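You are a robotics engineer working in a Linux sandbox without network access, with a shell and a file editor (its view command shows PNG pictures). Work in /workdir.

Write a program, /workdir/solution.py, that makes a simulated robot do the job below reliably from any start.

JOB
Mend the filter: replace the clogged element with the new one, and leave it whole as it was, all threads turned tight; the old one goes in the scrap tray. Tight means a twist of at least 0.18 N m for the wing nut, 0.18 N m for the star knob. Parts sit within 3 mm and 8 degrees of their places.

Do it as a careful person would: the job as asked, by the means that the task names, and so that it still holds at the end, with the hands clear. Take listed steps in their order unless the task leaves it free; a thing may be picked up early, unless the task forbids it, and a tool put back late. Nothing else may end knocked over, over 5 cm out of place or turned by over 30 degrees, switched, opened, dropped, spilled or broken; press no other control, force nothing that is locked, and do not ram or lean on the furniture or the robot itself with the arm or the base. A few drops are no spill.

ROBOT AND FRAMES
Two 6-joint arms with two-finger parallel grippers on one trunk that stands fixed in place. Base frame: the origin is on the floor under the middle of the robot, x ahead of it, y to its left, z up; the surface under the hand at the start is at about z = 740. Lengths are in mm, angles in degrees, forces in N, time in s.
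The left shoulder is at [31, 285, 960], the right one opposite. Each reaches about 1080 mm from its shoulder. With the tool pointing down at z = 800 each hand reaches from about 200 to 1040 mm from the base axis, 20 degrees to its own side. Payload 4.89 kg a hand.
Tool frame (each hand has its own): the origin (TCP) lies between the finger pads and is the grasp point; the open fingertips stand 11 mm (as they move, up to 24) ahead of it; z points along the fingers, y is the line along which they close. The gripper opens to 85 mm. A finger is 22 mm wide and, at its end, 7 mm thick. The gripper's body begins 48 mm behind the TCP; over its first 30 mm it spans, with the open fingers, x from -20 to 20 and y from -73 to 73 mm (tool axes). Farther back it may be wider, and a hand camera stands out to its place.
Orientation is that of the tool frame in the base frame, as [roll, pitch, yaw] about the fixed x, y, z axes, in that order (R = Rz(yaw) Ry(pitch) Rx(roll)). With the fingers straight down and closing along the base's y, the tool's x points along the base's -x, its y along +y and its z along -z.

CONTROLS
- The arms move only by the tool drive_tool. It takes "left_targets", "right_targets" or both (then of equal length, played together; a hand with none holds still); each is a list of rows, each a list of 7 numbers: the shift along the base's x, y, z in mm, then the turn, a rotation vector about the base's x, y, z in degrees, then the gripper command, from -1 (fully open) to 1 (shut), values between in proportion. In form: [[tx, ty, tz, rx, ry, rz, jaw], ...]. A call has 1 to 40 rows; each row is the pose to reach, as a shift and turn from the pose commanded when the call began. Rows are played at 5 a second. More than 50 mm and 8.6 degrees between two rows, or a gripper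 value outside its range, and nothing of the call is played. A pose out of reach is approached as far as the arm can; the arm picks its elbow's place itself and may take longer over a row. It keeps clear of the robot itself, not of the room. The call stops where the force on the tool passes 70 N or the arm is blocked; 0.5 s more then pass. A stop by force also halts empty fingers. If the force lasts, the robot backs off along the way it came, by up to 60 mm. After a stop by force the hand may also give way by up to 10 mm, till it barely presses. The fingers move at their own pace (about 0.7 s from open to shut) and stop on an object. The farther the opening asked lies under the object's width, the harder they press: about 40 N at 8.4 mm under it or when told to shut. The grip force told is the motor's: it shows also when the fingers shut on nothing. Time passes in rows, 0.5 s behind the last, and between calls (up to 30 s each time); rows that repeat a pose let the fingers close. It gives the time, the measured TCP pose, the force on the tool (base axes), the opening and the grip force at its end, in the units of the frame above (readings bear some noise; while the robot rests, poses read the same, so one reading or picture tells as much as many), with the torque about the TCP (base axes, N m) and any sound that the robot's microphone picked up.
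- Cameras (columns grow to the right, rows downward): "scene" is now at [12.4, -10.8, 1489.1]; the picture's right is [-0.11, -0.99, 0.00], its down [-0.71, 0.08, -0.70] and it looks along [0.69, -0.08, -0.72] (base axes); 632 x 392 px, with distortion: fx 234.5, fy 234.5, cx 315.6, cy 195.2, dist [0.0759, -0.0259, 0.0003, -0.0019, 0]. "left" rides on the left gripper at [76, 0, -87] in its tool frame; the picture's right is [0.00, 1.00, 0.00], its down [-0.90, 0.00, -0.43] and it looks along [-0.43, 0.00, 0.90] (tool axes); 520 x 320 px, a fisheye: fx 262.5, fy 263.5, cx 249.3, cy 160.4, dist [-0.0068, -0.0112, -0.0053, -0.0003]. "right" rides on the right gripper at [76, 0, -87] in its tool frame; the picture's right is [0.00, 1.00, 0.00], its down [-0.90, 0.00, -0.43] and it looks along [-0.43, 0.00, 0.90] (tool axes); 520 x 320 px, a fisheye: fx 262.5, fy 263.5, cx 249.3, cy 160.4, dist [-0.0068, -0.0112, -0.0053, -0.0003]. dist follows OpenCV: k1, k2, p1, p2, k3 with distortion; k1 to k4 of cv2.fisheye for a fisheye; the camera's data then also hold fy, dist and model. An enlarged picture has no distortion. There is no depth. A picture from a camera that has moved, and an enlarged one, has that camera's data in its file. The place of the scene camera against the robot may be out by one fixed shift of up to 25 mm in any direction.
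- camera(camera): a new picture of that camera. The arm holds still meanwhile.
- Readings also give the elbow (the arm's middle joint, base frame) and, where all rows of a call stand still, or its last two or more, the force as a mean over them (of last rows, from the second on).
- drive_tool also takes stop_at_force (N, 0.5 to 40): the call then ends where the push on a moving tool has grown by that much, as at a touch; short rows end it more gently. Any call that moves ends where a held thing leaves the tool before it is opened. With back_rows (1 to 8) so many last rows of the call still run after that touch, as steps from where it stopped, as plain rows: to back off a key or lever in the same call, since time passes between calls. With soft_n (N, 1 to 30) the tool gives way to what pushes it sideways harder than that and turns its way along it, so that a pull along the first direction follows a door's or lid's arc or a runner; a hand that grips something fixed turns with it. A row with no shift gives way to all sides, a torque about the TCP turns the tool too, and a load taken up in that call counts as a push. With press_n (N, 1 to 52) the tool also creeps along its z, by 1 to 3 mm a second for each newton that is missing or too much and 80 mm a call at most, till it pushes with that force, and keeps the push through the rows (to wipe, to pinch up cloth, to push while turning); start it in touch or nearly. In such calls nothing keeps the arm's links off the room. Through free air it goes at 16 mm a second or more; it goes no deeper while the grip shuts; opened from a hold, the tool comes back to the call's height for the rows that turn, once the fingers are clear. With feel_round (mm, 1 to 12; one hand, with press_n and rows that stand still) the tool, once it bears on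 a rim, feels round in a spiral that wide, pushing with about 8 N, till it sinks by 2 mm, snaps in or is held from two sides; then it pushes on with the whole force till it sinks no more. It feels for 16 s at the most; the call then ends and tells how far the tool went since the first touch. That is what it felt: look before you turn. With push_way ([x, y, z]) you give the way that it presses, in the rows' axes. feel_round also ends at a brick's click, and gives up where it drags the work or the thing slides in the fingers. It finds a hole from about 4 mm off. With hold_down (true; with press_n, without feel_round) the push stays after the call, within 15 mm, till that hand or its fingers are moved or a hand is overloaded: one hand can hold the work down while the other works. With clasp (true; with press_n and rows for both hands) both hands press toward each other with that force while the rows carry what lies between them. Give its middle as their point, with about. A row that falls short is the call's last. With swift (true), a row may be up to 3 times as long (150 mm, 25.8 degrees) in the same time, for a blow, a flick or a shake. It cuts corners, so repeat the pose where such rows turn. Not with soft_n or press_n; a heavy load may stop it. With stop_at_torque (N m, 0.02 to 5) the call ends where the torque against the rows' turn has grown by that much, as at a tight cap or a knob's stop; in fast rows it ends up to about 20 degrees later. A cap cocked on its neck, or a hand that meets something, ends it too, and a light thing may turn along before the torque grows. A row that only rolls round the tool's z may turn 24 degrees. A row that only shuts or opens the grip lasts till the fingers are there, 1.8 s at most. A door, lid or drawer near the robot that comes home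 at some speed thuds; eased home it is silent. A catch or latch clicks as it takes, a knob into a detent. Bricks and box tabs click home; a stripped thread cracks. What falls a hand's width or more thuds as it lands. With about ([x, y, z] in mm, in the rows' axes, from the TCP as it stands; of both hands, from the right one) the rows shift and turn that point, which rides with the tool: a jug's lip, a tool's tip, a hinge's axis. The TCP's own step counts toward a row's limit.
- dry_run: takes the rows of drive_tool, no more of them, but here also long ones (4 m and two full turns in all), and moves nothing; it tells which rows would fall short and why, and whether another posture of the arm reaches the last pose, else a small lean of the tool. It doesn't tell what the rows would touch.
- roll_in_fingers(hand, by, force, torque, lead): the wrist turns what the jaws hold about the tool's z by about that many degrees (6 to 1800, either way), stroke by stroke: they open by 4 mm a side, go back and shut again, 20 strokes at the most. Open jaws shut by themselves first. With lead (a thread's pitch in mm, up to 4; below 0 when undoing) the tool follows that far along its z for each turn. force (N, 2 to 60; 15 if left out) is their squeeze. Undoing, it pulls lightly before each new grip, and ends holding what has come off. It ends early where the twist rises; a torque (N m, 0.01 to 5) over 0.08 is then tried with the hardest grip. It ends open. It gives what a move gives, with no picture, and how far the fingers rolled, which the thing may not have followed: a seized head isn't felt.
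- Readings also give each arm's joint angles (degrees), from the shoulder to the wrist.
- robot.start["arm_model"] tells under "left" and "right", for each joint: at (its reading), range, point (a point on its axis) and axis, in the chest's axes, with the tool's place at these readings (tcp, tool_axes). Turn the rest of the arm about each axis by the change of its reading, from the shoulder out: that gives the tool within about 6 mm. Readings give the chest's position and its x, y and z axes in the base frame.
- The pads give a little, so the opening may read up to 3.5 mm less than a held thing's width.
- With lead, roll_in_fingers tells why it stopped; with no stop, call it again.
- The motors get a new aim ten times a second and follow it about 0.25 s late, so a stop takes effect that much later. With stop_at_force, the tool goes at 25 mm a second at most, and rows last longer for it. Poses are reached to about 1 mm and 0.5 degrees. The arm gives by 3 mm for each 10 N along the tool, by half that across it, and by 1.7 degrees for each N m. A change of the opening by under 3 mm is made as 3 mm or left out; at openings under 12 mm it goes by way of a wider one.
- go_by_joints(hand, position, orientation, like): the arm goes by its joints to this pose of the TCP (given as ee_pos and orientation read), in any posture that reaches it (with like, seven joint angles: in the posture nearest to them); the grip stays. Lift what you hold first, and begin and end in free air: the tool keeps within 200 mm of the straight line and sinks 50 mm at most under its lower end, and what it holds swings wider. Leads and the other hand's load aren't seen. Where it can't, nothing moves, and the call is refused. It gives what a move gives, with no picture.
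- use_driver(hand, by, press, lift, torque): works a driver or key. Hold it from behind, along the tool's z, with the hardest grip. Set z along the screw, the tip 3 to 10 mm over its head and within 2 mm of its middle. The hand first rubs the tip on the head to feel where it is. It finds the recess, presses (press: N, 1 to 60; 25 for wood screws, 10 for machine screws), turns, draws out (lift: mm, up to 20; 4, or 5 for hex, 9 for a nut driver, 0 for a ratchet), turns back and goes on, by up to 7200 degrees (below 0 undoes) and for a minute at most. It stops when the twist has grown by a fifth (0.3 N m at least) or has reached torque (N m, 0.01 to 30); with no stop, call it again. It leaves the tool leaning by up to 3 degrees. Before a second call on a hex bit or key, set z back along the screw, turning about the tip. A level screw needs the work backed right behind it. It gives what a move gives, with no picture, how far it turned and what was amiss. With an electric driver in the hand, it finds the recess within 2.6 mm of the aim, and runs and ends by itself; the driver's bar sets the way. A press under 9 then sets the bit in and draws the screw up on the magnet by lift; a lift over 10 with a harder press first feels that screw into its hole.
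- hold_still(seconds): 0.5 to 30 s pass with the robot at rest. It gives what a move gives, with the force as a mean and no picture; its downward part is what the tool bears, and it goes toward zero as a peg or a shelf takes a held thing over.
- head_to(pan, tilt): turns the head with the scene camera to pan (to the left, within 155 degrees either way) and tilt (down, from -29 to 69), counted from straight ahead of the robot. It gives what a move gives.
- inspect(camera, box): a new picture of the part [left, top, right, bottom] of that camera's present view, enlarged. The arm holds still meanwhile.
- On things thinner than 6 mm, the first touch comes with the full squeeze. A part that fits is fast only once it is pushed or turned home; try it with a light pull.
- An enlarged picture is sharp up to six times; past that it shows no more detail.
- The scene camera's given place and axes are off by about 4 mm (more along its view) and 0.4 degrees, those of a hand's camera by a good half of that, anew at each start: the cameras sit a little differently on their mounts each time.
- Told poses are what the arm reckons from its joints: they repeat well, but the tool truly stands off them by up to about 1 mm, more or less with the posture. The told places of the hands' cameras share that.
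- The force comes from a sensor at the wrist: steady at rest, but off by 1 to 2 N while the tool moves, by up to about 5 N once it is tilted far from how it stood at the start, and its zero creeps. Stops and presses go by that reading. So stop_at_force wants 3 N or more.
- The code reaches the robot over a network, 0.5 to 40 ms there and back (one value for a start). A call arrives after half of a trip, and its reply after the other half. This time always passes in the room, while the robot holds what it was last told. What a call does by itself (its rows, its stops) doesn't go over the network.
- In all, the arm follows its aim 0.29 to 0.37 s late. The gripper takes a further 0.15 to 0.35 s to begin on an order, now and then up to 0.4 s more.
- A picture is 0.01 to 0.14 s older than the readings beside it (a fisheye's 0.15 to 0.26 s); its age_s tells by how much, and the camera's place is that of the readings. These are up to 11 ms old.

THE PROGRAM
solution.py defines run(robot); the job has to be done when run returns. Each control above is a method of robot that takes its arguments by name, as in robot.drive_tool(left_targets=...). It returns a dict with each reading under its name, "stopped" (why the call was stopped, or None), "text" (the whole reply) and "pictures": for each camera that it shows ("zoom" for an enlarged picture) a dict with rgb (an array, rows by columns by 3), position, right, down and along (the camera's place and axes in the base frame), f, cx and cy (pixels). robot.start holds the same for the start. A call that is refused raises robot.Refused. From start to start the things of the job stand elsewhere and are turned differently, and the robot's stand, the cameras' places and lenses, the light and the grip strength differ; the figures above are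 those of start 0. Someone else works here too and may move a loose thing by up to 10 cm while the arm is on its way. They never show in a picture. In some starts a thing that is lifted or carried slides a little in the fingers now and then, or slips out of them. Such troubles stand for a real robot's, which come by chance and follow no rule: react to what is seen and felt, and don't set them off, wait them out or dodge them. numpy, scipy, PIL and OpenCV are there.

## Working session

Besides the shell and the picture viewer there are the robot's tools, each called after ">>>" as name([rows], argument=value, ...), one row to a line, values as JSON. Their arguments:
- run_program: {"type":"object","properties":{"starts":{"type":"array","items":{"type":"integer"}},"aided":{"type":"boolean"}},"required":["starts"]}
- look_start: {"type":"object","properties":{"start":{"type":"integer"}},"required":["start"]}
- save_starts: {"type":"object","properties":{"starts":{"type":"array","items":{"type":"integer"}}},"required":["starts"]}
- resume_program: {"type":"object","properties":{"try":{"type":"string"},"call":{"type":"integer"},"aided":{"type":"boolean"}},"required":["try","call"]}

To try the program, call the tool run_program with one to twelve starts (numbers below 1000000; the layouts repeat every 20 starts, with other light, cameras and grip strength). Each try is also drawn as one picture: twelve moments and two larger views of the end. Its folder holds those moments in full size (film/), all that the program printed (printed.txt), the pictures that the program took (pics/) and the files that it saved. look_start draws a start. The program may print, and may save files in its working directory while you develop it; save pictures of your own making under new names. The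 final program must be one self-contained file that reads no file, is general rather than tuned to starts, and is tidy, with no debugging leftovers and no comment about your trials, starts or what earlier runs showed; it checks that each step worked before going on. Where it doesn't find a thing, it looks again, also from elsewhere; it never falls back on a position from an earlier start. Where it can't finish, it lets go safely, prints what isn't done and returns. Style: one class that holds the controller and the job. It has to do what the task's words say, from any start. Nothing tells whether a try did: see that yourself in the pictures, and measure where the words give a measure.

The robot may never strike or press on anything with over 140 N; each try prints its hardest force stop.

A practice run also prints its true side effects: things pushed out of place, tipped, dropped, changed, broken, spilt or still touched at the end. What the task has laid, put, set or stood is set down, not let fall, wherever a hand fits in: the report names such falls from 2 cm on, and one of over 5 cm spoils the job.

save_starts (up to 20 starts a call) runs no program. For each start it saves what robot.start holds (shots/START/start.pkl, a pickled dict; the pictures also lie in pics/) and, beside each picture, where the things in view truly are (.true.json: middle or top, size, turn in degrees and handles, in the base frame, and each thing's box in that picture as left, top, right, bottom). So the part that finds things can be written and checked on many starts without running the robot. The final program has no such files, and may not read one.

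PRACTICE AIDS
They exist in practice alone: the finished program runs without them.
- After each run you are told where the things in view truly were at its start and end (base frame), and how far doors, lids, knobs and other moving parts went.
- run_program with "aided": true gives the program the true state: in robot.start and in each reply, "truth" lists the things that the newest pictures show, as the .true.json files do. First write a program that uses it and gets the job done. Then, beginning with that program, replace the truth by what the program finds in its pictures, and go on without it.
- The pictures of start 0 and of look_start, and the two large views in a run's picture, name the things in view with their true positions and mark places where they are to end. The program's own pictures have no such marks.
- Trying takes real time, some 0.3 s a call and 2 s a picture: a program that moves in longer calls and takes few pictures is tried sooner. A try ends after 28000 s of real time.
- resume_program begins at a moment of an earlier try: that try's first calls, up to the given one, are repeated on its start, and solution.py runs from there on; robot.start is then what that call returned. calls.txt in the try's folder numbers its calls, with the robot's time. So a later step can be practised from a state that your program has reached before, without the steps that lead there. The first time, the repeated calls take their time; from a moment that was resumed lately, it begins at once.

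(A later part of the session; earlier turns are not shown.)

View /tmp/m.png

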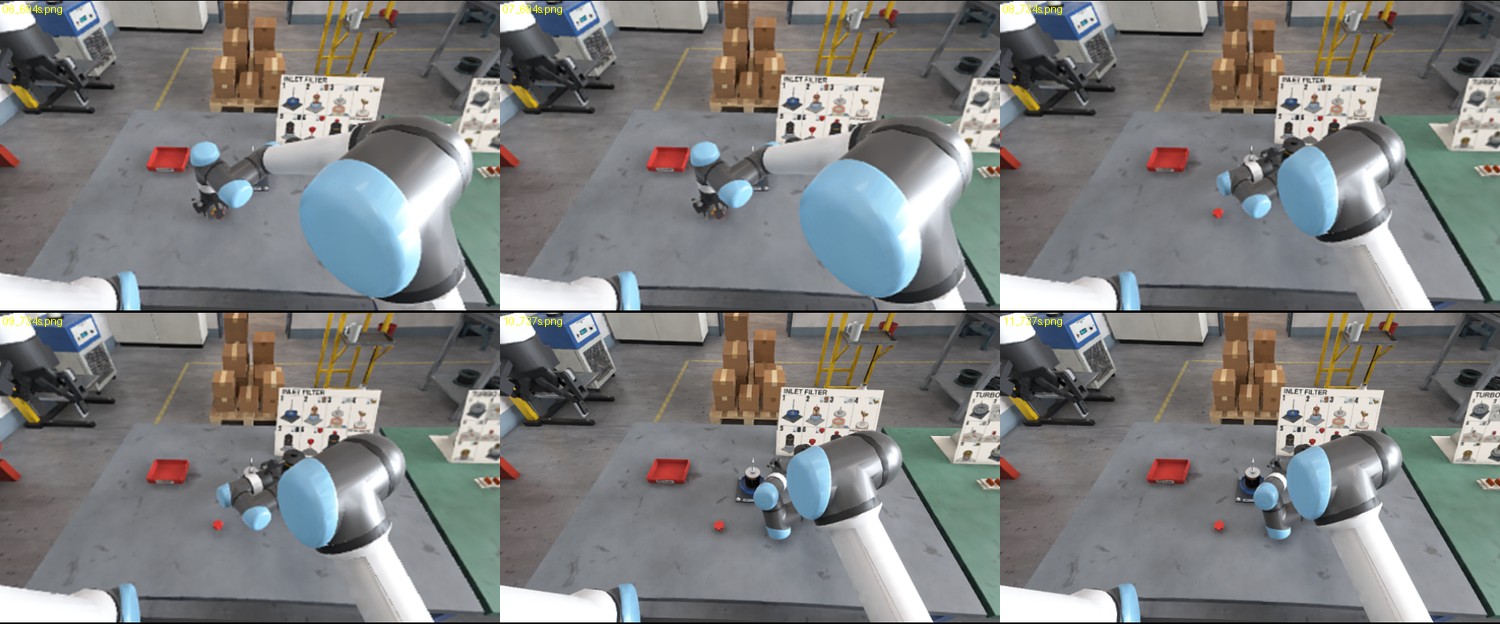

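```bash
cd /workdir && ls && wc -l src/*.py && cat src/c_arms.py
```

```text
dev
pics
runs
shots
solution.py
src
src_v1
src_v2
src_v3
start0
summ.py
  319 src/a_vision.py
  131 src/b_things.py
  105 src/c_arms.py
  716 src/d_job.py
 1271 total


# ---------------------------------------------------------------- the arms

OPEN = 85.0
ROLL = 167.0  # how far the wrist is rolled to either side
LEANS = (-40, 62)  # how far the hand can lean close over the bench
UPPER_ARM, FOREARM, WRIST, HAND = 425.0, 392.0, 100.0, 242.0
HAND_BALLS = [(0, 0, -70, 28), (0, 0, -100, 42), (0, 0, -145, 46), (0, 0, -195, 48), (0, 0, -265, 54),
              (82, 0, -103, 32), (45, 0, -118, 26), (-50, 0, -120, 28)]


def new_hand(side, start):
    joints = start["arm_model"][side]
    tool = pose_of(start[f"{side}_ee_pos"], turn("xyz", start[f"{side}_orientation"]))
    shoulder = np.add(joints["point"][0], start["chest position"])
    hand = SimpleNamespace(
        side=side, shoulder=shoulder, rest=np.array([480, 1.07 * shoulder[1], 1190, 0, 0]),
        offset=np.subtract(joints["point"][5], joints["point"][0]) @ joints["axis"][1],
        lens=moved(start["pictures"][side], np.linalg.inv(tool)), mount=np.eye(4),
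        sent=tool, opening=OPEN, hover=0.0, load=None, grip=None, width=0.0)
    hand.aim = aim_of(hand, tool)
    return hand


def facing(hand, points):
    """The heading of the arm's plane when its wrist is over these points."""
    x, y = np.moveaxis(points[..., :2] - hand.shoulder[:2], -1, 0)
    return np.degrees(np.arctan2(y, x) - np.arcsin(np.clip(hand.offset / np.hypot(x, y), -1, 1)))


def aim_of(hand, tool):
    ahead = facing(hand, placed(tool, -HAND * UP))
    return np.array([*tool[:3, 3], ahead + wrap(heading(tool) - ahead),
                     math.degrees(math.atan2(tool[2, 0], -tool[2, 2]))])


def aim_for(part, grip, place, yaw):
    """The aim at which a part rests on a place, as upright as can be, if grip is its pose in the tool frame."""
    aim = np.array([0, 0, 0, yaw, np.clip(math.degrees(math.atan2(grip[0, 2], -grip[2, 2])), *LEANS)])
    tool = tool_pose(aim)
    fingertips = placed(tool, np.array([(-11, 0, TIP), (11, 0, TIP)]))
    aim[:3] = place - [*(tool @ grip)[:2, 3], min(lowest(part.shape, tool @ grip), *fingertips[:, 2])]
    return aim


def arm_balls(hand, aims):
    """Middles and radii of balls that cover the arm, hand and load at each aim, and the reach left to spare."""
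    tools = tool_pose(aims)
    knuckle = tools[:, :3, 3] - HAND * tools[:, :3, 2]
    ahead = facing(hand, knuckle)
    sideways = turn("z", ahead[:, None])[:, :, 1]
    outward = np.cross(tools[:, :3, 2], sideways)
    inner = knuckle - WRIST * outward / np.linalg.norm(outward, axis=1, keepdims=True)
    wrist = inner - hand.offset * sideways
    span = np.linalg.norm(wrist - hand.shoulder, axis=1, keepdims=True)
    way = (wrist - hand.shoulder) / span
    along = (span ** 2 + UPPER_ARM ** 2 - FOREARM ** 2) / (2 * span)
    elbow = hand.shoulder + along * way + np.sqrt(np.maximum(UPPER_ARM ** 2 - along ** 2, 0)) * np.cross(way, sideways)
    links = [(hand.shoulder + hand.offset * sideways, elbow + hand.offset * sideways, 62, 8), (elbow, wrist, 48, 9),
             (wrist + 0.25 * (wrist - inner), inner, 58, 5), (inner + 0.3 * (inner - knuckle), knuckle, 56, 4)]
    half = (hand.width if hand.load else hand.opening) / 2
    balls = HAND_BALLS + [(0, side * y, z, radius) for side in (-1, 1) for y, z, radius in
                          ((half + 4, 12, 12), (half + 7, -8, 13), (half + 12, -30, 20), (half / 2 + 30, -58, 24))]
    if hand.load:
        balls += [(*point, 3) for point in placed(hand.grip, hand.load.shape.cloud)]
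    balls = np.array(balls, float)
    middles = np.concatenate([np.linspace(a, b, count, axis=1) for a, b, _, count in links]
                             + [placed(tools, balls[:, :3])], 1)
    radii = np.concatenate([[radius] * count for _, _, radius, count in links] + [balls[:, 3]])
    roll = np.degrees(np.arctan2((outward * tools[:, :3, 1]).sum(1), -(outward * tools[:, :3, 0]).sum(1)))
    roll = aims[:, 3] - ahead + wrap(-roll - aims[:, 3] + ahead)
    spare = np.min([UPPER_ARM + FOREARM - 8 - span[:, 0], span[:, 0] - 230, 5 * (174 - abs(roll))], 0)
    return middles, radii, spare


def routes(start, goal):
    """Ways from one aim to another that go up, across and down; short and level ones first."""
    ways, top = [], max(start[2], goal[2])
    for lift, (z0, z1) in itertools.product(range(0, 300, 30), [(top, top), (start[2], goal[2])]):
        up, over = aim_with(start, z0 + lift), aim_with(goal, z1 + lift)
        for by in [0 * UP, *ring(120, 0, 6), *ring(240, 0, 6)]:
            bend = [(up + over) / 2 + [*by, 0, 0]] if by.any() else []
            ways.append((2 * lift + 2 * np.linalg.norm(by) + 70 * (z0 != z1), [start, up, *bend, over, goal]))
    return [way for _, way in sorted(ways, key=lambda entry: entry[0])]


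def pinches(hand, part):
    """Yields aims from all round at which the fingers can shut on a part as it lies, each with its awkwardness."""
    top, bench = part.pose[:3, 2], lowest(part.shape, part.pose)
    square = math.degrees(math.atan2(top[1], top[0])) if abs(top[2]) < 0.95 else heading(part.pose)
    point = placed(part.pose, UP * part.pinch[0])
    offsets = placed(part.pose, part.shape.edges[:, 0]) - point
    low_wing = part.shape.wing is not None and abs(part.pose[2, 0]) > 0.15  # leaning pads may miss its tip
    for skew, lean, lift in itertools.product(range(0, 360, 30), (-40, -28, -15, 0, 15, 30, 45), (0, 7)):
        ahead, sideways, _ = turn("z", square + skew).T
        span = offsets[abs(offsets @ ahead) < 15] @ sideways
        if np.ptp(span) < part.pinch[1] - 10:
            fingers = tool_pose([0, 0, 0, square + skew, lean])[:3, :3]
            corner = np.array([-11 * np.sign(lean), 0, TIP])  # the pads' lowest point
            inward = 12 * UP - corner
            on_pad = corner + inward * min(1, (point[2] - bench - 1) / (fingers @ inward)[2])
            position = point + sideways * (span.min() + span.max()) / 2 + lift * UP - fingers @ on_pad
            yield (aim_of(hand, pose_of(position, fingers)),
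                   15 * bool(skew % 90) + 5 * lift + abs(lean) * (1.5 if low_wing else 0.1))
```

```bash
cd /workdir && sed -n 1,330p src/d_job.py
```

```text
# ---------------------------------------------------------------- the job

SEEN = 0.4  # the least score of a fit that is believed where a thing is expected
FOUND = 0.48  # and anywhere else
MARGIN = 35.0  # kept between a travelling arm and all else
HOVER = 150.0  # fingertips and loads travel at least this high, above any loose thing that may have been moved
TIGHT = 0.38  # N m
ATTEMPTS = 9


class FilterMender:
    """Works the two arms to change the filter's element."""

    def __init__(self, robot):
        self.robot = robot
        self.readings = dict(robot.start)
        self.hands = [new_hand(side, robot.start) for side in ("left", "right")]
        self.main = None  # the hand that does the fine work on the stud
        self.views = [dict(robot.start["pictures"]["scene"])]
        self.fresh = {}  # each hand's wide view since the last move
        self.blocked = []  # places where a part did not go down
        self.upset = False  # a mishap has not been recovered from yet
        self.attempt, self.dice = 0, np.random.default_rng(0)  # what keeps failing is tried in other ways
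        self.axis = np.array([700.0, 0.0, 740.0])  # the stud's foot on the bench; a guess until it is found
        self.knob = new_part("star knob", KNOB, [("red", 18, 17)], seat=166, grip=31, width=32.5, opening=54,
                             pinch=(20, 56), falls=[(0, 58), (30, 62), (30, 90), (30, 179)],
                             period=60, pitch=1.0, travel=6.5)
        self.hood = new_part("hood", HOOD, [("dark", 80, 45)], seat=40, grip=135.5, width=34, opening=58,
                             pinch=(127, 56), falls=[(0, 90)], leans=(0, -12))
        self.nut = new_part("wing nut", NUT, [("yellow", 10, 12)], seat=120, grip=25.7, width=16, opening=50,
                            pinch=(14, 58), falls=[(90, 124), (72, 90), (108, 90), (90, 179)],
                            period=180, pitch=1.25, travel=7.2)
        self.plate = new_part("retaining plate", PLATE, [], seat=99, grip=35, width=22, opening=48,
                              pinch=(6.5, 76), falls=[(0, 145), (0, 179)])
        self.old, self.new = (
            new_part(name, ELEMENT, [(tint, 42, 29)], seat=40, grip=63, width=58, opening=80,
                     pinch=(48, 80), falls=[(0, 90)], leans=(25, -25))
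            for name, tint in (("clogged element", "dark"), ("new element", "orange")))
        self.tray = new_thing("scrap tray", TRAY, [("red", 15, 65)], period=180)
        self.dish, self.base = new_thing("dish", DISH), new_thing("base", BASE)
        self.leaflet = new_thing("leaflet", LEAFLET)
        self.parts = [self.knob, self.hood, self.nut, self.plate, self.old, self.new]
        self.things = self.parts + [self.tray, self.dish, self.base, self.leaflet]

    # ------------------------------------------------------------ driving

    def reading(self, hand, name):
        return np.array(self.readings[f"{hand.side}_{name}"], float)

    def tool(self, hand):
        return pose_of(self.reading(hand, "ee_pos"), turn("xyz", self.reading(hand, "orientation")))

    def play(self, hand, aims, openings=None, **guard):
        """Drives a hand through aims in one call; gives whether the guard ended it."""
        poses = tool_pose(aims)
        openings = np.broadcast_to(hand.opening if openings is None else openings, len(aims))
        turns = Rotation.from_matrix(poses[:, :3, :3] @ hand.sent[:3, :3].T).as_rotvec(degrees=True)
        turns[:, 2] = np.unwrap(turns[:, 2], period=360)
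        rows = np.column_stack([poses[:, :3, 3] - hand.sent[:3, 3], turns, 1 - 2 * openings / OPEN])
        reply = self.robot.drive_tool(**{f"{hand.side}_targets": rows.tolist()}, **guard)
        self.readings.update(reply)
        self.fresh = {}
        hand.aim, hand.sent, hand.opening = np.array(aims[-1]), poses[-1], openings[-1]
        stop = reply["stopped"] or ("the arm fell short" if "out of reach" in reply["text"] else None)
        if stop is None:
            return False
        reached = aim_of(hand, self.tool(hand))
        if guard and "asked" in stop:
            hand.aim = aim_with(hand.aim, reached[2], reached[3])
            hand.sent = tool_pose(hand.aim)
            return True
        hand.aim, hand.sent = reached, self.tool(hand)
        raise RuntimeError(stop)

    def follow(self, hand, aims):
        for chunk in np.array_split(aims, math.ceil(len(aims) / 22)):
            self.play(hand, chunk)
        hand.sent = self.tool(hand)

    def move(self, hand, corners):
        """Goes through free air by way of these aims, and comes to rest at the last."""
        legs = [[*steps_between(a, b), b] for a, b in zip([hand.aim, *corners], corners) if not np.allclose(a, b)]
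        self.follow(hand, np.concatenate(legs + [[corners[-1]]]))

    def set_fingers(self, hand, opening):
        self.play(hand, [hand.aim] * 2, [hand.opening, opening])

    def lower(self, hand, z, step, force=5):
        """Goes straight down to z at the most; gives whether it touched something on the way."""
        aims = steps_between(hand.aim, aim_with(hand.aim, z), step)
        return any(self.play(hand, chunk, stop_at_force=force)
                   for chunk in np.array_split(aims, math.ceil(len(aims) / 40)))

    def touch_down(self, hand, z, beyond):
        """Goes down to meet something at z; a touch well above that is tried again more firmly."""
        touched = self.lower(hand, z - beyond, 3.5)
        if touched and hand.aim[2] > z + 2.5:
            touched = self.lower(hand, z - beyond - 10, 3.5, force=12)
        return touched

    def rise(self, hand):
        """Goes straight back up to the height from which the hand came down."""
        if hand.aim[2] < hand.hover - 1:
            self.play(hand, [*steps_between(hand.aim, aim_with(hand.aim, hand.hover), 15)]
                      + [aim_with(hand.aim, hand.hover)] * 2)

    # ------------------------------------------------------------ planning

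    def gauge(self, hand, other_aim, ignored=()):
        """A function that tells for aims how far the arm and its load stay off all else and the end of reach."""
        names = [thing.name for thing in (*ignored, hand.load) if thing]
        things = cKDTree(np.concatenate([np.zeros((1, 3))] + [
            placed(thing.pose, thing.shape.cloud) for thing in self.things
            if thing.pose is not None and thing.name not in names]))
        arm = cKDTree(arm_balls(self.other(hand), other_aim[None])[0][0])

        def room(aims):
            middles, radii, spare = arm_balls(hand, np.array(aims))
            gaps = np.minimum(things.query(middles, distance_upper_bound=200)[0], arm.query(middles)[0] - 70)
            over_bench = (middles[..., 2] - radii)[:, radii > 25] - self.axis[2]
            return np.min([(gaps - radii).min(1), 4 * over_bench.min(1), spare], 0)

        return room

    def other(self, hand):
        return self.hands[hand is self.hands[0]]

    def travel(self, hand, goal):
        """Takes a hand to an aim along a clear way, with the other hand out of it."""
        other = self.other(hand)
        if goal is not hand.rest and not np.allclose(other.aim, other.rest):
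            self.travel(other, other.rest)
        room = self.gauge(hand, other.aim)
        at_start, at_goal = room([hand.aim, goal])
        best, best_spare = None, -np.inf
        for way in routes(hand.aim, goal):
            aims = np.concatenate([steps_between(a, b, 15, 8) for a, b in zip(way, way[1:])])
            gone = np.cumsum(np.linalg.norm(np.diff(aims[:, :3], axis=0, prepend=[hand.aim[:3]]), axis=1))
            wanted = np.minimum(MARGIN, np.minimum(at_start + 0.3 * gone, at_goal + 0.3 * (gone[-1] - gone)))
            gaps = room(aims)
            spare = (gaps - wanted).min()
            if spare > best_spare and gaps.min() > min(at_start - 3, 3):
                best, best_spare = way, spare
            if best_spare > -3:
                break
        if best is None or at_goal < 0:
            raise RuntimeError(f"the {hand.side} hand has no clear way")
        self.move(hand, best[1:])
        hand.hover = goal[2]

    def on_stud(self, place):
        return apart(place, self.axis) < 15

    def place_of(self, thing):
        """A thing's foot; or the bench under its middle, if it has fallen over."""
        if is_fallen(thing):
            return np.array([*placed(thing.pose, thing.shape.middle)[:2], self.axis[2]])
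        return thing.pose[:3, 3]

    def hover_over(self, aim, place):
        """An aim raised so far that the hand, and a part it holds, are clear of what stands at a place."""
        level = self.axis[2] + (STUD + 15 if self.on_stud(place) else HOVER)
        return aim_with(aim, aim[2] + max(70, level - place[2]))

    def loose_parts(self):
        """The parts that are neither on the stud nor in a hand."""
        return [part for part in self.parts if part.pose is not None and not self.on_stud(part.pose[:3, 3])
                and all(hand.load is not part for hand in self.hands)]

    def best_aim(self, hand, part, pose, grip, step):
        """The aim that holds a part at a pose, turned by steps to leave room if need be; and that room."""
        place = pose[:3, 3]
        ignored = [part] + [thing for thing in self.things if thing.pose is not None
                            and thing is not self.leaflet and apart(thing.pose[:3, 3], place) < 15]
        room = self.gauge(hand, self.other(hand).rest, ignored)
        unturned = wrap(heading(pose) - heading(tool_pose(aim_for(part, grip, place, 0)) @ grip), part.period or 360)
        turns = step * np.arange(-(360 // step), 360 // step + 1)
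        aims = np.array([aim_for(part, grip, place, unturned + by) for by in turns])
        hovers = np.array([self.hover_over(aim, place) for aim in aims])
        rooms = np.min([room(aims), room((aims + hovers) / 2), room(hovers)], 0)
        best = np.argmax(np.minimum(rooms, 50) - 0.05 * abs(turns))
        return aims[best], rooms[best]

    def room_at(self, hand, part, place):
        """The room that a hand has to stand a part on a place, or to take it from there."""
        return max(self.best_aim(hand, part, pose_of(place), grip, 30)[1]
                   for grip in ([hand.grip] if hand.load is part else part.grips))

    def best_grip(self, hand, part, *places):
        """The way to take a part that leaves a hand enough room where it is and at these places; and that room."""
        hand.opening = part.opening
        rooms = [min([self.best_aim(hand, part, part.pose, grip, part.period or 15)[1]]
                     + [self.best_aim(hand, part, pose_of(place), grip, 30)[1] for place in places])
                 for grip in part.grips]
        best = np.argmax(np.minimum(rooms, 40))
        return part.grips[best], rooms[best]

    def can_take(self, hand, part, *places):
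        return not is_fallen(part) and self.best_grip(hand, part, *places)[1] > 4

    def best_pinch(self, part):
        """The hand and the aim with room to pinch a part from which it is best brought upright; or None."""
        options = []
        for hand in self.hands:
            hand.opening = part.pinch[1]
            room = self.gauge(hand, self.other(hand).rest, [part])
            for aim, awkwardness in pinches(hand, part):
                gap = room([aim_with(aim, aim[2] + by) for by in (0, 20, 50, 100, HOVER)]).min()
                if gap > 2:
                    grip = np.linalg.inv(tool_pose(aim)) @ part.pose
                    tilt = tilt_of(tool_pose(aim_for(part, grip, self.axis, 0)) @ grip)
                    merit = 0.5 * min(gap, 30) + 12 * (hand is self.main) - awkwardness - tilt
                    options.append((merit + self.dice.uniform(0, 6 * self.attempt), hand, aim))
        return max(options, key=lambda option: option[0])[1:] if options else None

    def free_place(self, part, hands):
        """An open place on the bench near the filter, where these hands can set a part down and take it."""
        others = np.concatenate([placed(thing.pose, thing.shape.cloud) for thing in self.things
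                                 if thing.pose is not None and thing is not part] + self.blocked[-2:])
        places = self.axis + np.concatenate([ring(radius, 0, 36) for radius in (170, 200, 230, 280)])
        gaps = cKDTree(others[:, :2]).query(places[:, :2])[0] - part.shape.radius
        stretch = np.mean([abs(np.linalg.norm(places - hand.shoulder, axis=1) - 650) for hand in hands], 0)
        merit = (np.minimum(gaps, 80) - 0.15 * np.linalg.norm(places - self.axis, axis=1) - 0.05 * stretch
                 - 0.3 * np.maximum(520 - places[:, 0], 0))  # well in from the bench's near edge
        for least, i in itertools.product((20, 5), np.argsort(-merit)):
            if gaps[i] > 25 and all(self.room_at(hand, part, places[i]) > least for hand in hands):
                return places[i]
        raise RuntimeError(f"there is no room to set the {part.name} down")

    # ------------------------------------------------------------ looking

    def picture(self, hand, point=None, size=0):
        """A picture of a hand's camera; enlarged round a point, if one is given."""
        tool = self.tool(hand)
        if point is None:
            pic = self.robot.camera(camera=hand.side)["pictures"][hand.side]
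        else:
            point = placed(np.linalg.inv(tool), point)
            half = np.clip(hand.lens["f"] * size / math.dist(point, hand.lens["position"]), 40, 150)
            middle = np.clip(project(hand.lens, point), half, np.array(hand.lens["rgb"].shape[1::-1]) - half)
            box = np.concatenate([middle - half, middle + half]).astype(int).tolist()
            pic = self.robot.inspect(camera=hand.side, box=box)["pictures"]["zoom"]
        pic = moved(pic, tool @ hand.mount @ np.linalg.inv(tool))
        return dict(pic, tool=tool, opening=self.reading(hand, "width"))

    def view(self, hand):
        if hand.side not in self.fresh:
            self.fresh[hand.side] = self.picture(hand)
            self.views.append(self.fresh[hand.side])
        return self.fresh[hand.side]

    def match(self, hand, thing, place, spread, least=SEEN):
        """The pose of a thing near a place, as a hand's camera shows it; None if it isn't there."""
        shape = thing.shape
        pic = self.picture(hand, place + shape.middle, shape.size + spread[0])
        shifts = [*spread[:2], max(spread[2], 5)]
        fits = [fit(pic, shape, standing_poses(thing, place), [*shifts, *spread[3:], 18 if thing.period else 0])]
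        if thing.lost and not self.on_stud(place):
            last = [thing.pose] if apart(self.place_of(thing), place) < 20 else []
            fits.append(fit(pic, shape, lying_poses(thing, place) + last, [*shifts, 11, 11, 18]))
        pose, score = max(fits, key=lambda entry: entry[1])
        if not spread[2]:  # the height is known better than the picture tells it
            sight = placed(pose, shape.middle) - pic["position"]
            pose[:3, 3] += sight * (place[2] - min(lowest(shape, pose), pose[2, 3])) / sight[2]
        return pose if score > least else None

    def hand_over(self, place, heights):
        """Takes a free hand over a place, at the first of these heights with room; gives it, or None."""
        hands = sorted(self.hands, key=lambda hand: (hand is not self.main, apart(hand.shoulder, place)))
        for height, hand in itertools.product(heights, hands):
            aim = np.array([*place[:2], self.axis[2] + height, 0, 0])
            if not hand.load and aim[0] > 330 and self.gauge(hand, self.other(hand).rest)([aim])[0] > MARGIN:
                hand.opening = OPEN
                self.travel(hand, aim)
                return hand
        return None

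    def viewpoints(self, centre):
        """Yields the hands where they are, then one that has gone to each of many places round a centre."""
        yield from sorted(self.hands, key=lambda hand: math.dist(hand.aim[:3], centre))
        for by in [(0, 0, 0), *ring(170, 0, 4), *ring(340, 0, 6)]:
            hand = self.hand_over(centre + by, [420] if self.leaflet.pose is None else [280, 380])
            if hand:
                yield hand

    def is_plausible(self, thing, place, view):
        """Whether a sighting is within reach, new, and neither on nor behind a thing at least as big."""
        others = [other for other in self.things if other.pose is not None and other.name != thing.name
                  and other.shape.radius > 0.9 * thing.shape.radius and not (thing is self.old and other is self.tray)]
        sight = cKDTree(np.linspace(place + thing.shape.middle, view["position"], 150))
        for other in others:
            if other is not self.leaflet and apart(place, self.place_of(other)) < 0.7 * other.shape.radius:
                return False
            if other is not self.base and sight.query(placed(other.pose, other.shape.cloud))[0].min() < 9:
                return False
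        return (place[0] > 300 and min(apart(place, hand.shoulder) for hand in self.hands) < 1040
                and in_view(view, place + UP * thing.shape.height))

    def search(self, thing, height=0):
        """Finds a thing that is on the bench, or at a height over it; first round its last place."""
        known = thing.pose is not None
        centre = self.place_of(thing) if known else self.axis
        spread = max(25, 0.55 * thing.shape.size)
        for hand in self.viewpoints(centre):
            view = self.view(hand)
            places = sorted(sightings(view, thing, self.axis + UP * height, 600),
                            key=lambda place: known and apart(place, centre) > 130)
            for place in itertools.islice((place for place in places if self.is_plausible(thing, place, view)), 3):
                pose = self.match(hand, thing, place, [spread, spread, 0, 0, 0], FOUND)
                if pose is not None and all(apart(pose[:3, 3], missed) > 10 for missed in thing.missed_at):
                    thing.pose = pose
                    return
        thing.missed_at = []
        raise RuntimeError(f"the {thing.name} is not to be seen")

    def examine(self, hand, part):
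        """Measures a part anew from close over its place."""
        place = self.place_of(part)
        pose = self.match(hand, part, place, [4, 4, 9, 0, 0] if self.on_stud(place) else [14, 14, 0, 0, 0])
        if pose is None and self.on_stud(place):
            pose = self.match(hand, part, place, [14, 14, 14, 8, 8], FOUND)
        if pose is None:
            part.lost = True
            raise RuntimeError(f"the {part.name} is not where it was")
        part.pose, part.missed_at = pose, []

    def locate(self, part):
        """Finds a lost part. A sighting that a close look doesn't bear out is passed over next time."""
```

```bash
cd /workdir && sed -n 330,716p src/d_job.py
```

```text
        """Finds a lost part. A sighting that a close look doesn't bear out is passed over next time."""
        last_pose = part.pose
        self.search(part)
        part.missed_at.append(part.pose[:3, 3])
        try:
            heights = max(part.shape.height + 90, HOVER + TIP) + np.arange(0, 240, 70)
            hand = self.hand_over(self.place_of(part), heights)
            if hand is None:
                raise RuntimeError(f"the {part.name} seems to be out of reach")
            self.examine(hand, part)
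        except RuntimeError:
            part.pose = last_pose
            raise

    def check_grip(self, hand):
        """Measures how the load lies in the fingers, in which it may have slid or tipped."""
        part, tool = hand.load, self.tool(hand)
        if not self.holds(hand, hand.width):
            raise RuntimeError(f"the {part.name} has left the hand")
        shape, twist, last = part.shape, 14 if part.period else 0, tool @ hand.grip
        pic = self.picture(hand, placed(last, shape.middle), shape.size + 12)
        guesses = [last @ pose_of([0, 0, 0], turn("z", by)) for by in {0, -1.5 * twist, 1.5 * twist}]
        level, level_score = fit(pic, shape, guesses, [0, 1.5, 14, 0, 0, twist], turn("z", heading(tool)))
        guesses = [level] + [nudged(shape, last, tool[:3, :3], np.array([0, 0, 0, 0, by, 0])) for by in (-25, 0, 25)]
        tipped, tipped_score = fit(pic, shape, guesses, [8, 1, 8, 0, 15, twist], tool[:3, :3])
        pose, score = (tipped, tipped_score) if tipped_score > 1.06 * level_score else (level, level_score)
        if score > SEEN:
            hand.grip = np.linalg.inv(tool) @ pose
            if tilt_of(pose) > 15:
                raise RuntimeError(f"the {part.name} has tipped in the fingers")

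    # ------------------------------------------------------------ getting ready

    def place_filter(self, axis):
        self.axis = np.array(axis)
        self.dish.pose, self.base.pose = pose_of(axis), pose_of(axis)
        for part in self.parts:
            if part is not self.new:
                part.pose = pose_of(self.axis + UP * part.seat)

    def survey(self):
        """Finds the filter, the leaflet that stands in the arms' way, the new element and the tray."""
        whole = new_thing("filter", HOOD, [("red", 145, 17), ("dark", 80, 45)])
        self.search(whole, self.hood.seat)
        self.place_filter(whole.pose[:3, 3] - UP * self.hood.seat)
        for hand in self.hands:
            self.view(hand)
        for hand in itertools.islice(self.viewpoints(self.axis), 1, 5):
            self.view(hand)
            pose, _ = best_stance(LEAFLET, self.views, self.axis, 600, 15, np.arange(-180, 180, 7.5))
            pose, score = best_stance(LEAFLET, self.views, pose[:3, 3], 24, 4, heading(pose) + np.arange(-8, 9))
            if score > 0.3:
                self.leaflet.pose = pose
                break
        self.search(self.new)
        self.search(self.tray)
        self.main = max(self.hands, key=self.fitness)

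    def fitness(self, hand):
        """How well a hand is placed to work on the filter, and then to get the new element."""
        at_filter = self.best_grip(hand, self.knob)[1]
        at_new = self.best_grip(hand, self.new, self.old.pose[:3, 3])[1]
        return at_filter > 15, at_new > 15, min(at_filter, 2 * at_new)

    def calibrate(self):
        """Feels the knob's height and views it from all round, to learn where the stud and the camera are."""
        hand, knob = self.main, self.knob
        top = self.axis + UP * (knob.seat + KNOB.height)
        hand.opening, hand.mount = OPEN, np.eye(4)
        self.travel(hand, np.array([*top + 80 * UP, facing(hand, top), 0]))
        pose = self.match(hand, knob, top - UP * KNOB.height, [20, 20, 0, 0, 0])
        if pose is None:
            raise RuntimeError("the knob is not on the hood")
        top[:2] = pose[:2, 3]
        hand.opening = 0
        self.move(hand, [np.array([*top + 45 * UP, *hand.aim[3:]])])
        if not self.touch_down(hand, top[2] + TIP, 20):
            raise RuntimeError("the knob is not felt")
        top[2] = hand.aim[2] - TIP
        self.rise(hand)
        hand.opening = OPEN
        sights, views = [], []
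        for height, by in (80, 0), (80, -120), (20, -120), (20, 0), (20, 120), (80, 120):
            self.move(hand, [np.array([*top + height * UP, facing(hand, top) + by, 0])])
            if height > 50:
                views.append(self.picture(hand, self.axis, 110))
            pose = self.match(hand, knob, top - UP * KNOB.height, [10, 10, 8, 0, 0])
            if pose is not None:
                sights.append((self.tool(hand), placed(np.linalg.inv(self.tool(hand)) @ pose, UP * KNOB.height)))
        if len(sights) < 5:
            raise RuntimeError("the knob is not seen well")

        def mount(x):
            rotation = turn("xyz", x[3:6])
            return pose_of(x[:3] + (np.eye(3) - rotation) @ hand.lens["position"], rotation)

        def misses(x):
            return np.concatenate([(placed(tool @ mount(x), seen) - top - [*x[6:], 0]) / 0.3 for tool, seen in sights]
                                  + [x[:3] / 3, x[3:6] / 0.3])

        x = least_squares(misses, np.zeros(8), loss="soft_l1").x
        hand.mount = mount(x)
        self.place_filter(top + [*x[6:], -knob.seat - KNOB.height])
        self.base.pose, _ = best_stance(BASE, views, self.axis, 6, 1.5, np.arange(-180, 180, 2))
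        self.base.pose[:3, 3] = self.axis

    # ------------------------------------------------------------ threads

    def roll(self, hand, yaw, swing, **guard):
        aims = steps_between(hand.aim, aim_with(hand.aim, yaw=yaw), swing=swing)
        return self.play(hand, aims, **guard)

    def regrip(self, hand, part, aim):
        """Lets a part on the stud go, rolls the wrist back and grips it again at an aim."""
        level = aim_with(aim, yaw=hand.aim[3])
        back = steps_between(level, aim, swing=23.5)
        self.play(hand, [level, level, *back, aim, aim], [0] + [part.opening] * (len(back) + 2) + [0])
        if not self.holds(hand, part.width):
            raise RuntimeError(f"the {part.name} is not between the fingers")

    def is_caught(self, hand, z, zero):
        """Whether a thread holds the gripped part down against a light pull from a height, straight up the stud."""
        give = 0.15 * (self.reading(hand, "force") - zero)
        self.play(hand, [aim_with(hand.aim + [*give, 0, 0], z + 3.5)] * 4)
        return (self.reading(hand, "force") - zero)[2] < -3

    def unscrew(self, hand, part, zero):
        """Undoes a gripped part stroke by stroke, till it comes away with a pull."""
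        start, ahead = hand.aim, facing(hand, hand.aim)
        z, highest = start[2], start[2] + self.axis[2] + part.seat + part.travel - part.pose[2, 3]
        for _ in range(round((part.travel / part.pitch + 4) * 360 / part.stroke)):
            if not self.is_caught(hand, z, zero) or z > highest - part.pitch / 2:
                if not self.play(hand, steps_between(hand.aim, aim_with(hand.aim, z + 12), 1.5), stop_at_force=8):
                    return
            back = (hand.aim[3] - ahead + ROLL + 1) // part.period * part.period
            self.regrip(hand, part, aim_with(start, z, hand.aim[3] - back))
            z = min(z + part.pitch * (ahead + ROLL - hand.aim[3]) / 360, highest)
            if self.roll(hand, ahead + ROLL, 23.5, stop_at_torque=1.3):
                break
        raise RuntimeError(f"the {part.name} does not come off")

    def screw(self, hand, part, zero, slack):
        """Runs a part that rests on its thread down to its seat, and tightens it by small steps."""
        start, end = hand.aim, facing(hand, hand.aim) - ROLL
        z, deepest = start[2], aim_for(part, part.grips[0], self.axis + UP * part.seat, 0)[2]
        caught = seated = False
        for _ in range(round((part.travel / part.pitch + 5) * 360 / part.stroke)):
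            lead = part.pitch * (hand.aim[3] - end) / 360
            if not caught:
                self.play(hand, [aim_with(hand.aim, z - 2)])
            seated = seated or self.roll(hand, end, 9, stop_at_torque=0.1)
            twist = self.reading(hand, "wrist_torque")[2] - slack
            while seated and twist < TIGHT and hand.aim[3] > end + 1:
                self.roll(hand, max(hand.aim[3] - np.clip((TIGHT - twist) / 0.03, 3, 8), end), 8)
                twist = self.reading(hand, "wrist_torque")[2] - slack
            if twist >= TIGHT:
                return
            seated = twist > 0.07
            caught = caught or self.is_caught(hand, z, zero)
            z = max(z - caught * lead, deepest)
            self.regrip(hand, part, aim_with(start, z, end + part.stroke))
        raise RuntimeError(f"the {part.name} does not tighten")

    # ------------------------------------------------------------ handling

    def holds(self, hand, width):
        return abs(self.reading(hand, "width") - width) < 5 and self.reading(hand, "grasp_force") > 5

    def reach_down(self, hand, part, z, short):
        """Lowers the open fingers round a part; they may end a little short of z."""
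        if self.lower(hand, z, 5) and self.lower(hand, z, 5, force=9) and hand.aim[2] > z + short:
            raise RuntimeError(f"the fingers met something on their way to the {part.name}")

    def grasp(self, hand, part, grip):
        """Shuts the fingers on a part where it is seen to be; gives the force and twist read just before."""
        step = part.period or 15
        hand.opening = part.opening
        aim, _ = self.best_aim(hand, part, part.pose, grip, step)
        self.travel(hand, self.hover_over(aim, part.pose[:3, 3]))
        self.examine(hand, part)
        if is_fallen(part):
            raise RuntimeError(f"the {part.name} has fallen over")
        aim, room = self.best_aim(hand, part, part.pose, grip, step)
        if room < 1:
            raise RuntimeError(f"there is no room to take the {part.name}")
        self.travel(hand, aim_with(aim, hand.aim[2]))
        self.reach_down(hand, part, aim[2], 3)
        place, part.lost = part.pose[:3, 3], False
        if not self.on_stud(place):
            self.examine(hand, part)
            if apart(part.pose[:3, 3], place) > 4:
                raise RuntimeError(f"the {part.name} has moved")
        zero, slack = self.reading(hand, "force"), self.reading(hand, "wrist_torque")[2]
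        self.set_fingers(hand, 0)
        if not self.holds(hand, part.width):
            raise RuntimeError(f"the fingers missed the {part.name}")
        return zero, slack

    def lift(self, hand, part, grip):
        hand.load, hand.grip, hand.width = part, grip, self.reading(hand, "width")
        self.rise(hand)

    def take(self, hand, part, *places):
        """Lifts a standing part clear, held so that it can be put on these places."""
        zero, _ = self.grasp(hand, part, self.best_grip(hand, part, *places)[0])
        grip = np.linalg.inv(self.tool(hand)) @ part.pose
        if part.pitch and self.on_stud(part.pose[:3, 3]):
            self.unscrew(hand, part, zero)
        self.lift(hand, part, grip)

    def pinch(self, hand, aim, part):
        """Lifts a part clear however it lies."""
        self.travel(hand, aim_with(aim, aim[2] + HOVER))
        self.reach_down(hand, part, aim[2], 8)
        self.set_fingers(hand, 0)
        if self.reading(hand, "width") < 5:
            raise RuntimeError(f"the fingers missed the {part.name}")
        self.lift(hand, part, np.linalg.inv(self.tool(hand)) @ part.pose)

    def carry(self, hand, place):
        """Takes the load over a place; gives the aim at which it will rest there."""
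        aim, _ = self.best_aim(hand, hand.load, pose_of(place), hand.grip, 15)
        self.travel(hand, self.hover_over(aim, place))
        return aim

    def let_go(self, hand, pose, opening):
        hand.load.pose, hand.load = pose, None
        self.set_fingers(hand, opening)
        self.rise(hand)

    def put(self, hand, place):
        """Sets the load down upright on a place; lets go only once it is felt and seen to stand there."""
        part = hand.load
        yaw = self.carry(hand, place)[3]
        self.check_grip(hand)
        aim = aim_for(part, hand.grip, place, yaw)
        self.move(hand, [self.hover_over(aim, place)])
        hand.hover = hand.aim[2]
        touched = self.touch_down(hand, aim[2], 8)
        self.check_grip(hand)
        pose = self.tool(hand) @ hand.grip
        if not touched or pose[2, 3] > place[2] + 3:
            raise RuntimeError(f"the {part.name} does not go down on its place")
        self.let_go(hand, pose_of([*pose[:2, 3], place[2]], turn("z", heading(pose))), part.opening)
        self.examine(hand, part)

    def lay_down(self, hand):
        """Lays the load on an open place, as upright as its grip allows, to be looked at and taken anew."""
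        part = hand.load
        place = self.free_place(part, [hand])
        z = self.carry(hand, place)[2]
        if self.lower(hand, z - 20, 3.5) and hand.aim[2] > z + 20:
            self.blocked.append(place[None])
            raise RuntimeError(f"something is under the {part.name}")
        part.lost = True
        self.let_go(hand, self.tool(hand) @ hand.grip, max(part.opening, part.pinch[1]))

    def bring_out(self, part, taker):
        """Moves a part to an open place where a hand can take it; gives whether it could be got hold of."""
        for hand in self.main, self.other(self.main):
            if self.can_take(hand, part):
                self.take(hand, part)
                self.put(hand, self.free_place(part, [hand, taker]))
                return True
        pinch = None if self.on_stud(part.pose[:3, 3]) else self.best_pinch(part)
        if pinch:
            self.pinch(*pinch, part)
            self.lay_down(pinch[0])
        return bool(pinch)

    def make_room(self, part):
        """Moves the nearest loose part away from one that can't be got hold of."""
        place = self.place_of(part)
        near = [other for other in self.loose_parts() if other is not part and apart(self.place_of(other), place) < 160]
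        for other in sorted(near, key=lambda other: apart(self.place_of(other), place) - other.shape.height):
            self.locate(other)
            if self.bring_out(other, self.main):
                return
        raise RuntimeError(f"there is no room to get hold of the {part.name}")

    def fetch(self, hand, part, *places):
        """Gets a part into a hand; first stands it up or brings it into the open if need be."""
        for _ in range(6):
            if part.lost:
                self.locate(part)
            if self.can_take(hand, part, *places):
                return self.take(hand, part, *places)
            if not self.bring_out(part, hand):
                self.make_room(part)
        raise RuntimeError(f"the {part.name} does not stand where it can be taken")

    # ------------------------------------------------------------ the steps

    def remove(self, part):
        self.fetch(self.main, part)
        self.put(self.main, self.free_place(part, [self.main]))

    def is_scrapped(self, part):
        """Looks whether a part is in the tray."""
        self.search(self.tray)
        if part.lost:
            self.locate(part)
        return apart(self.tray.pose[:3, 3], self.place_of(part)) < 55

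    def scrap(self, part):
        if self.is_scrapped(part):
            return
        place = self.tray.pose[:3, 3] + UP * TRAY_FLOOR

        def merit(hand):
            direct = 0 if is_fallen(part) else self.best_grip(hand, part, place)[1]
            return self.room_at(hand, part, place) > 4, min(direct, 40)

        hand = max(self.main, self.other(self.main), key=merit)
        self.fetch(hand, part, place)
        self.put(hand, place)
        if not self.is_scrapped(part):
            raise RuntimeError(f"the {part.name} is not in the tray")

    def check_scrap(self, part):
        part.lost = True
        self.scrap(part)

    def install(self, part):
        hand, seat = self.main, self.axis + UP * part.seat
        self.fetch(hand, part, seat)
        self.put(hand, seat + UP * part.travel)
        if part.pitch:
            self.screw(hand, part, *self.grasp(hand, part, part.grips[0]))
            self.set_fingers(hand, part.opening)
            self.rise(hand)
            self.examine(hand, part)
        if math.dist(part.pose[:3, 3], seat) > 2.8:
            raise RuntimeError(f"the {part.name} is not on its seat")

    def recover(self):
        """Brings the hands up clear after a mishap, looks where the loose parts are now, and frees the hands."""
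        for hand in self.hands:
            if hand.load and not self.holds(hand, hand.width):
                part, hand.load = hand.load, None
                under = np.array([*placed(self.tool(hand), hand.grip[:3, 3])[:2], self.axis[2]])
                part.pose = pose_of(self.axis + UP * (part.seat + part.travel) if self.on_stud(under) else under)
            if not hand.load and hand.opening == 0:
                self.set_fingers(hand, min(OPEN, max(self.reading(hand, "width") + 25, 60)))
            self.rise(hand)
        for part in self.loose_parts():
            part.lost = True
            with contextlib.suppress(RuntimeError):
                self.search(part)
        for hand in self.hands:
            if hand.load:
                self.lay_down(hand)
        self.upset = False

    def persist(self, action, *parts):
        """Tries an action until it works; gives whether it did."""
        for self.attempt in range(ATTEMPTS):
            try:
                if self.upset:
                    self.recover()
                action(*parts)
                return True
            except (RuntimeError, self.robot.Refused) as trouble:
                print("trouble:", trouble)
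                self.upset = True
        return False

    def withdraw(self):
        for hand in self.hands:
            self.travel(hand, hand.rest)

    def run(self):
        covers = [self.knob, self.hood, self.nut, self.plate]
        steps = [("find the things", self.survey), ("measure the filter", self.calibrate)]
        steps += [(f"take the {part.name} off", self.remove, part) for part in covers]
        steps += [("put the clogged element in the tray", self.scrap, self.old)]
        steps += [(f"fit the {part.name}", self.install, part) for part in [self.new, *reversed(covers)]]
        steps += [("see that the clogged element is still in the tray", self.check_scrap, self.old)]
        while steps and self.persist(*steps[0][1:]):
            print("done:", steps.pop(0)[0])
        if not self.persist(self.withdraw):
            steps.append(("take the hands clear",))
        print("not done: " + "; ".join(step[0] for step in steps) if steps else "The filter is mended.")


def run(robot):
    FilterMender(robot).run()
```

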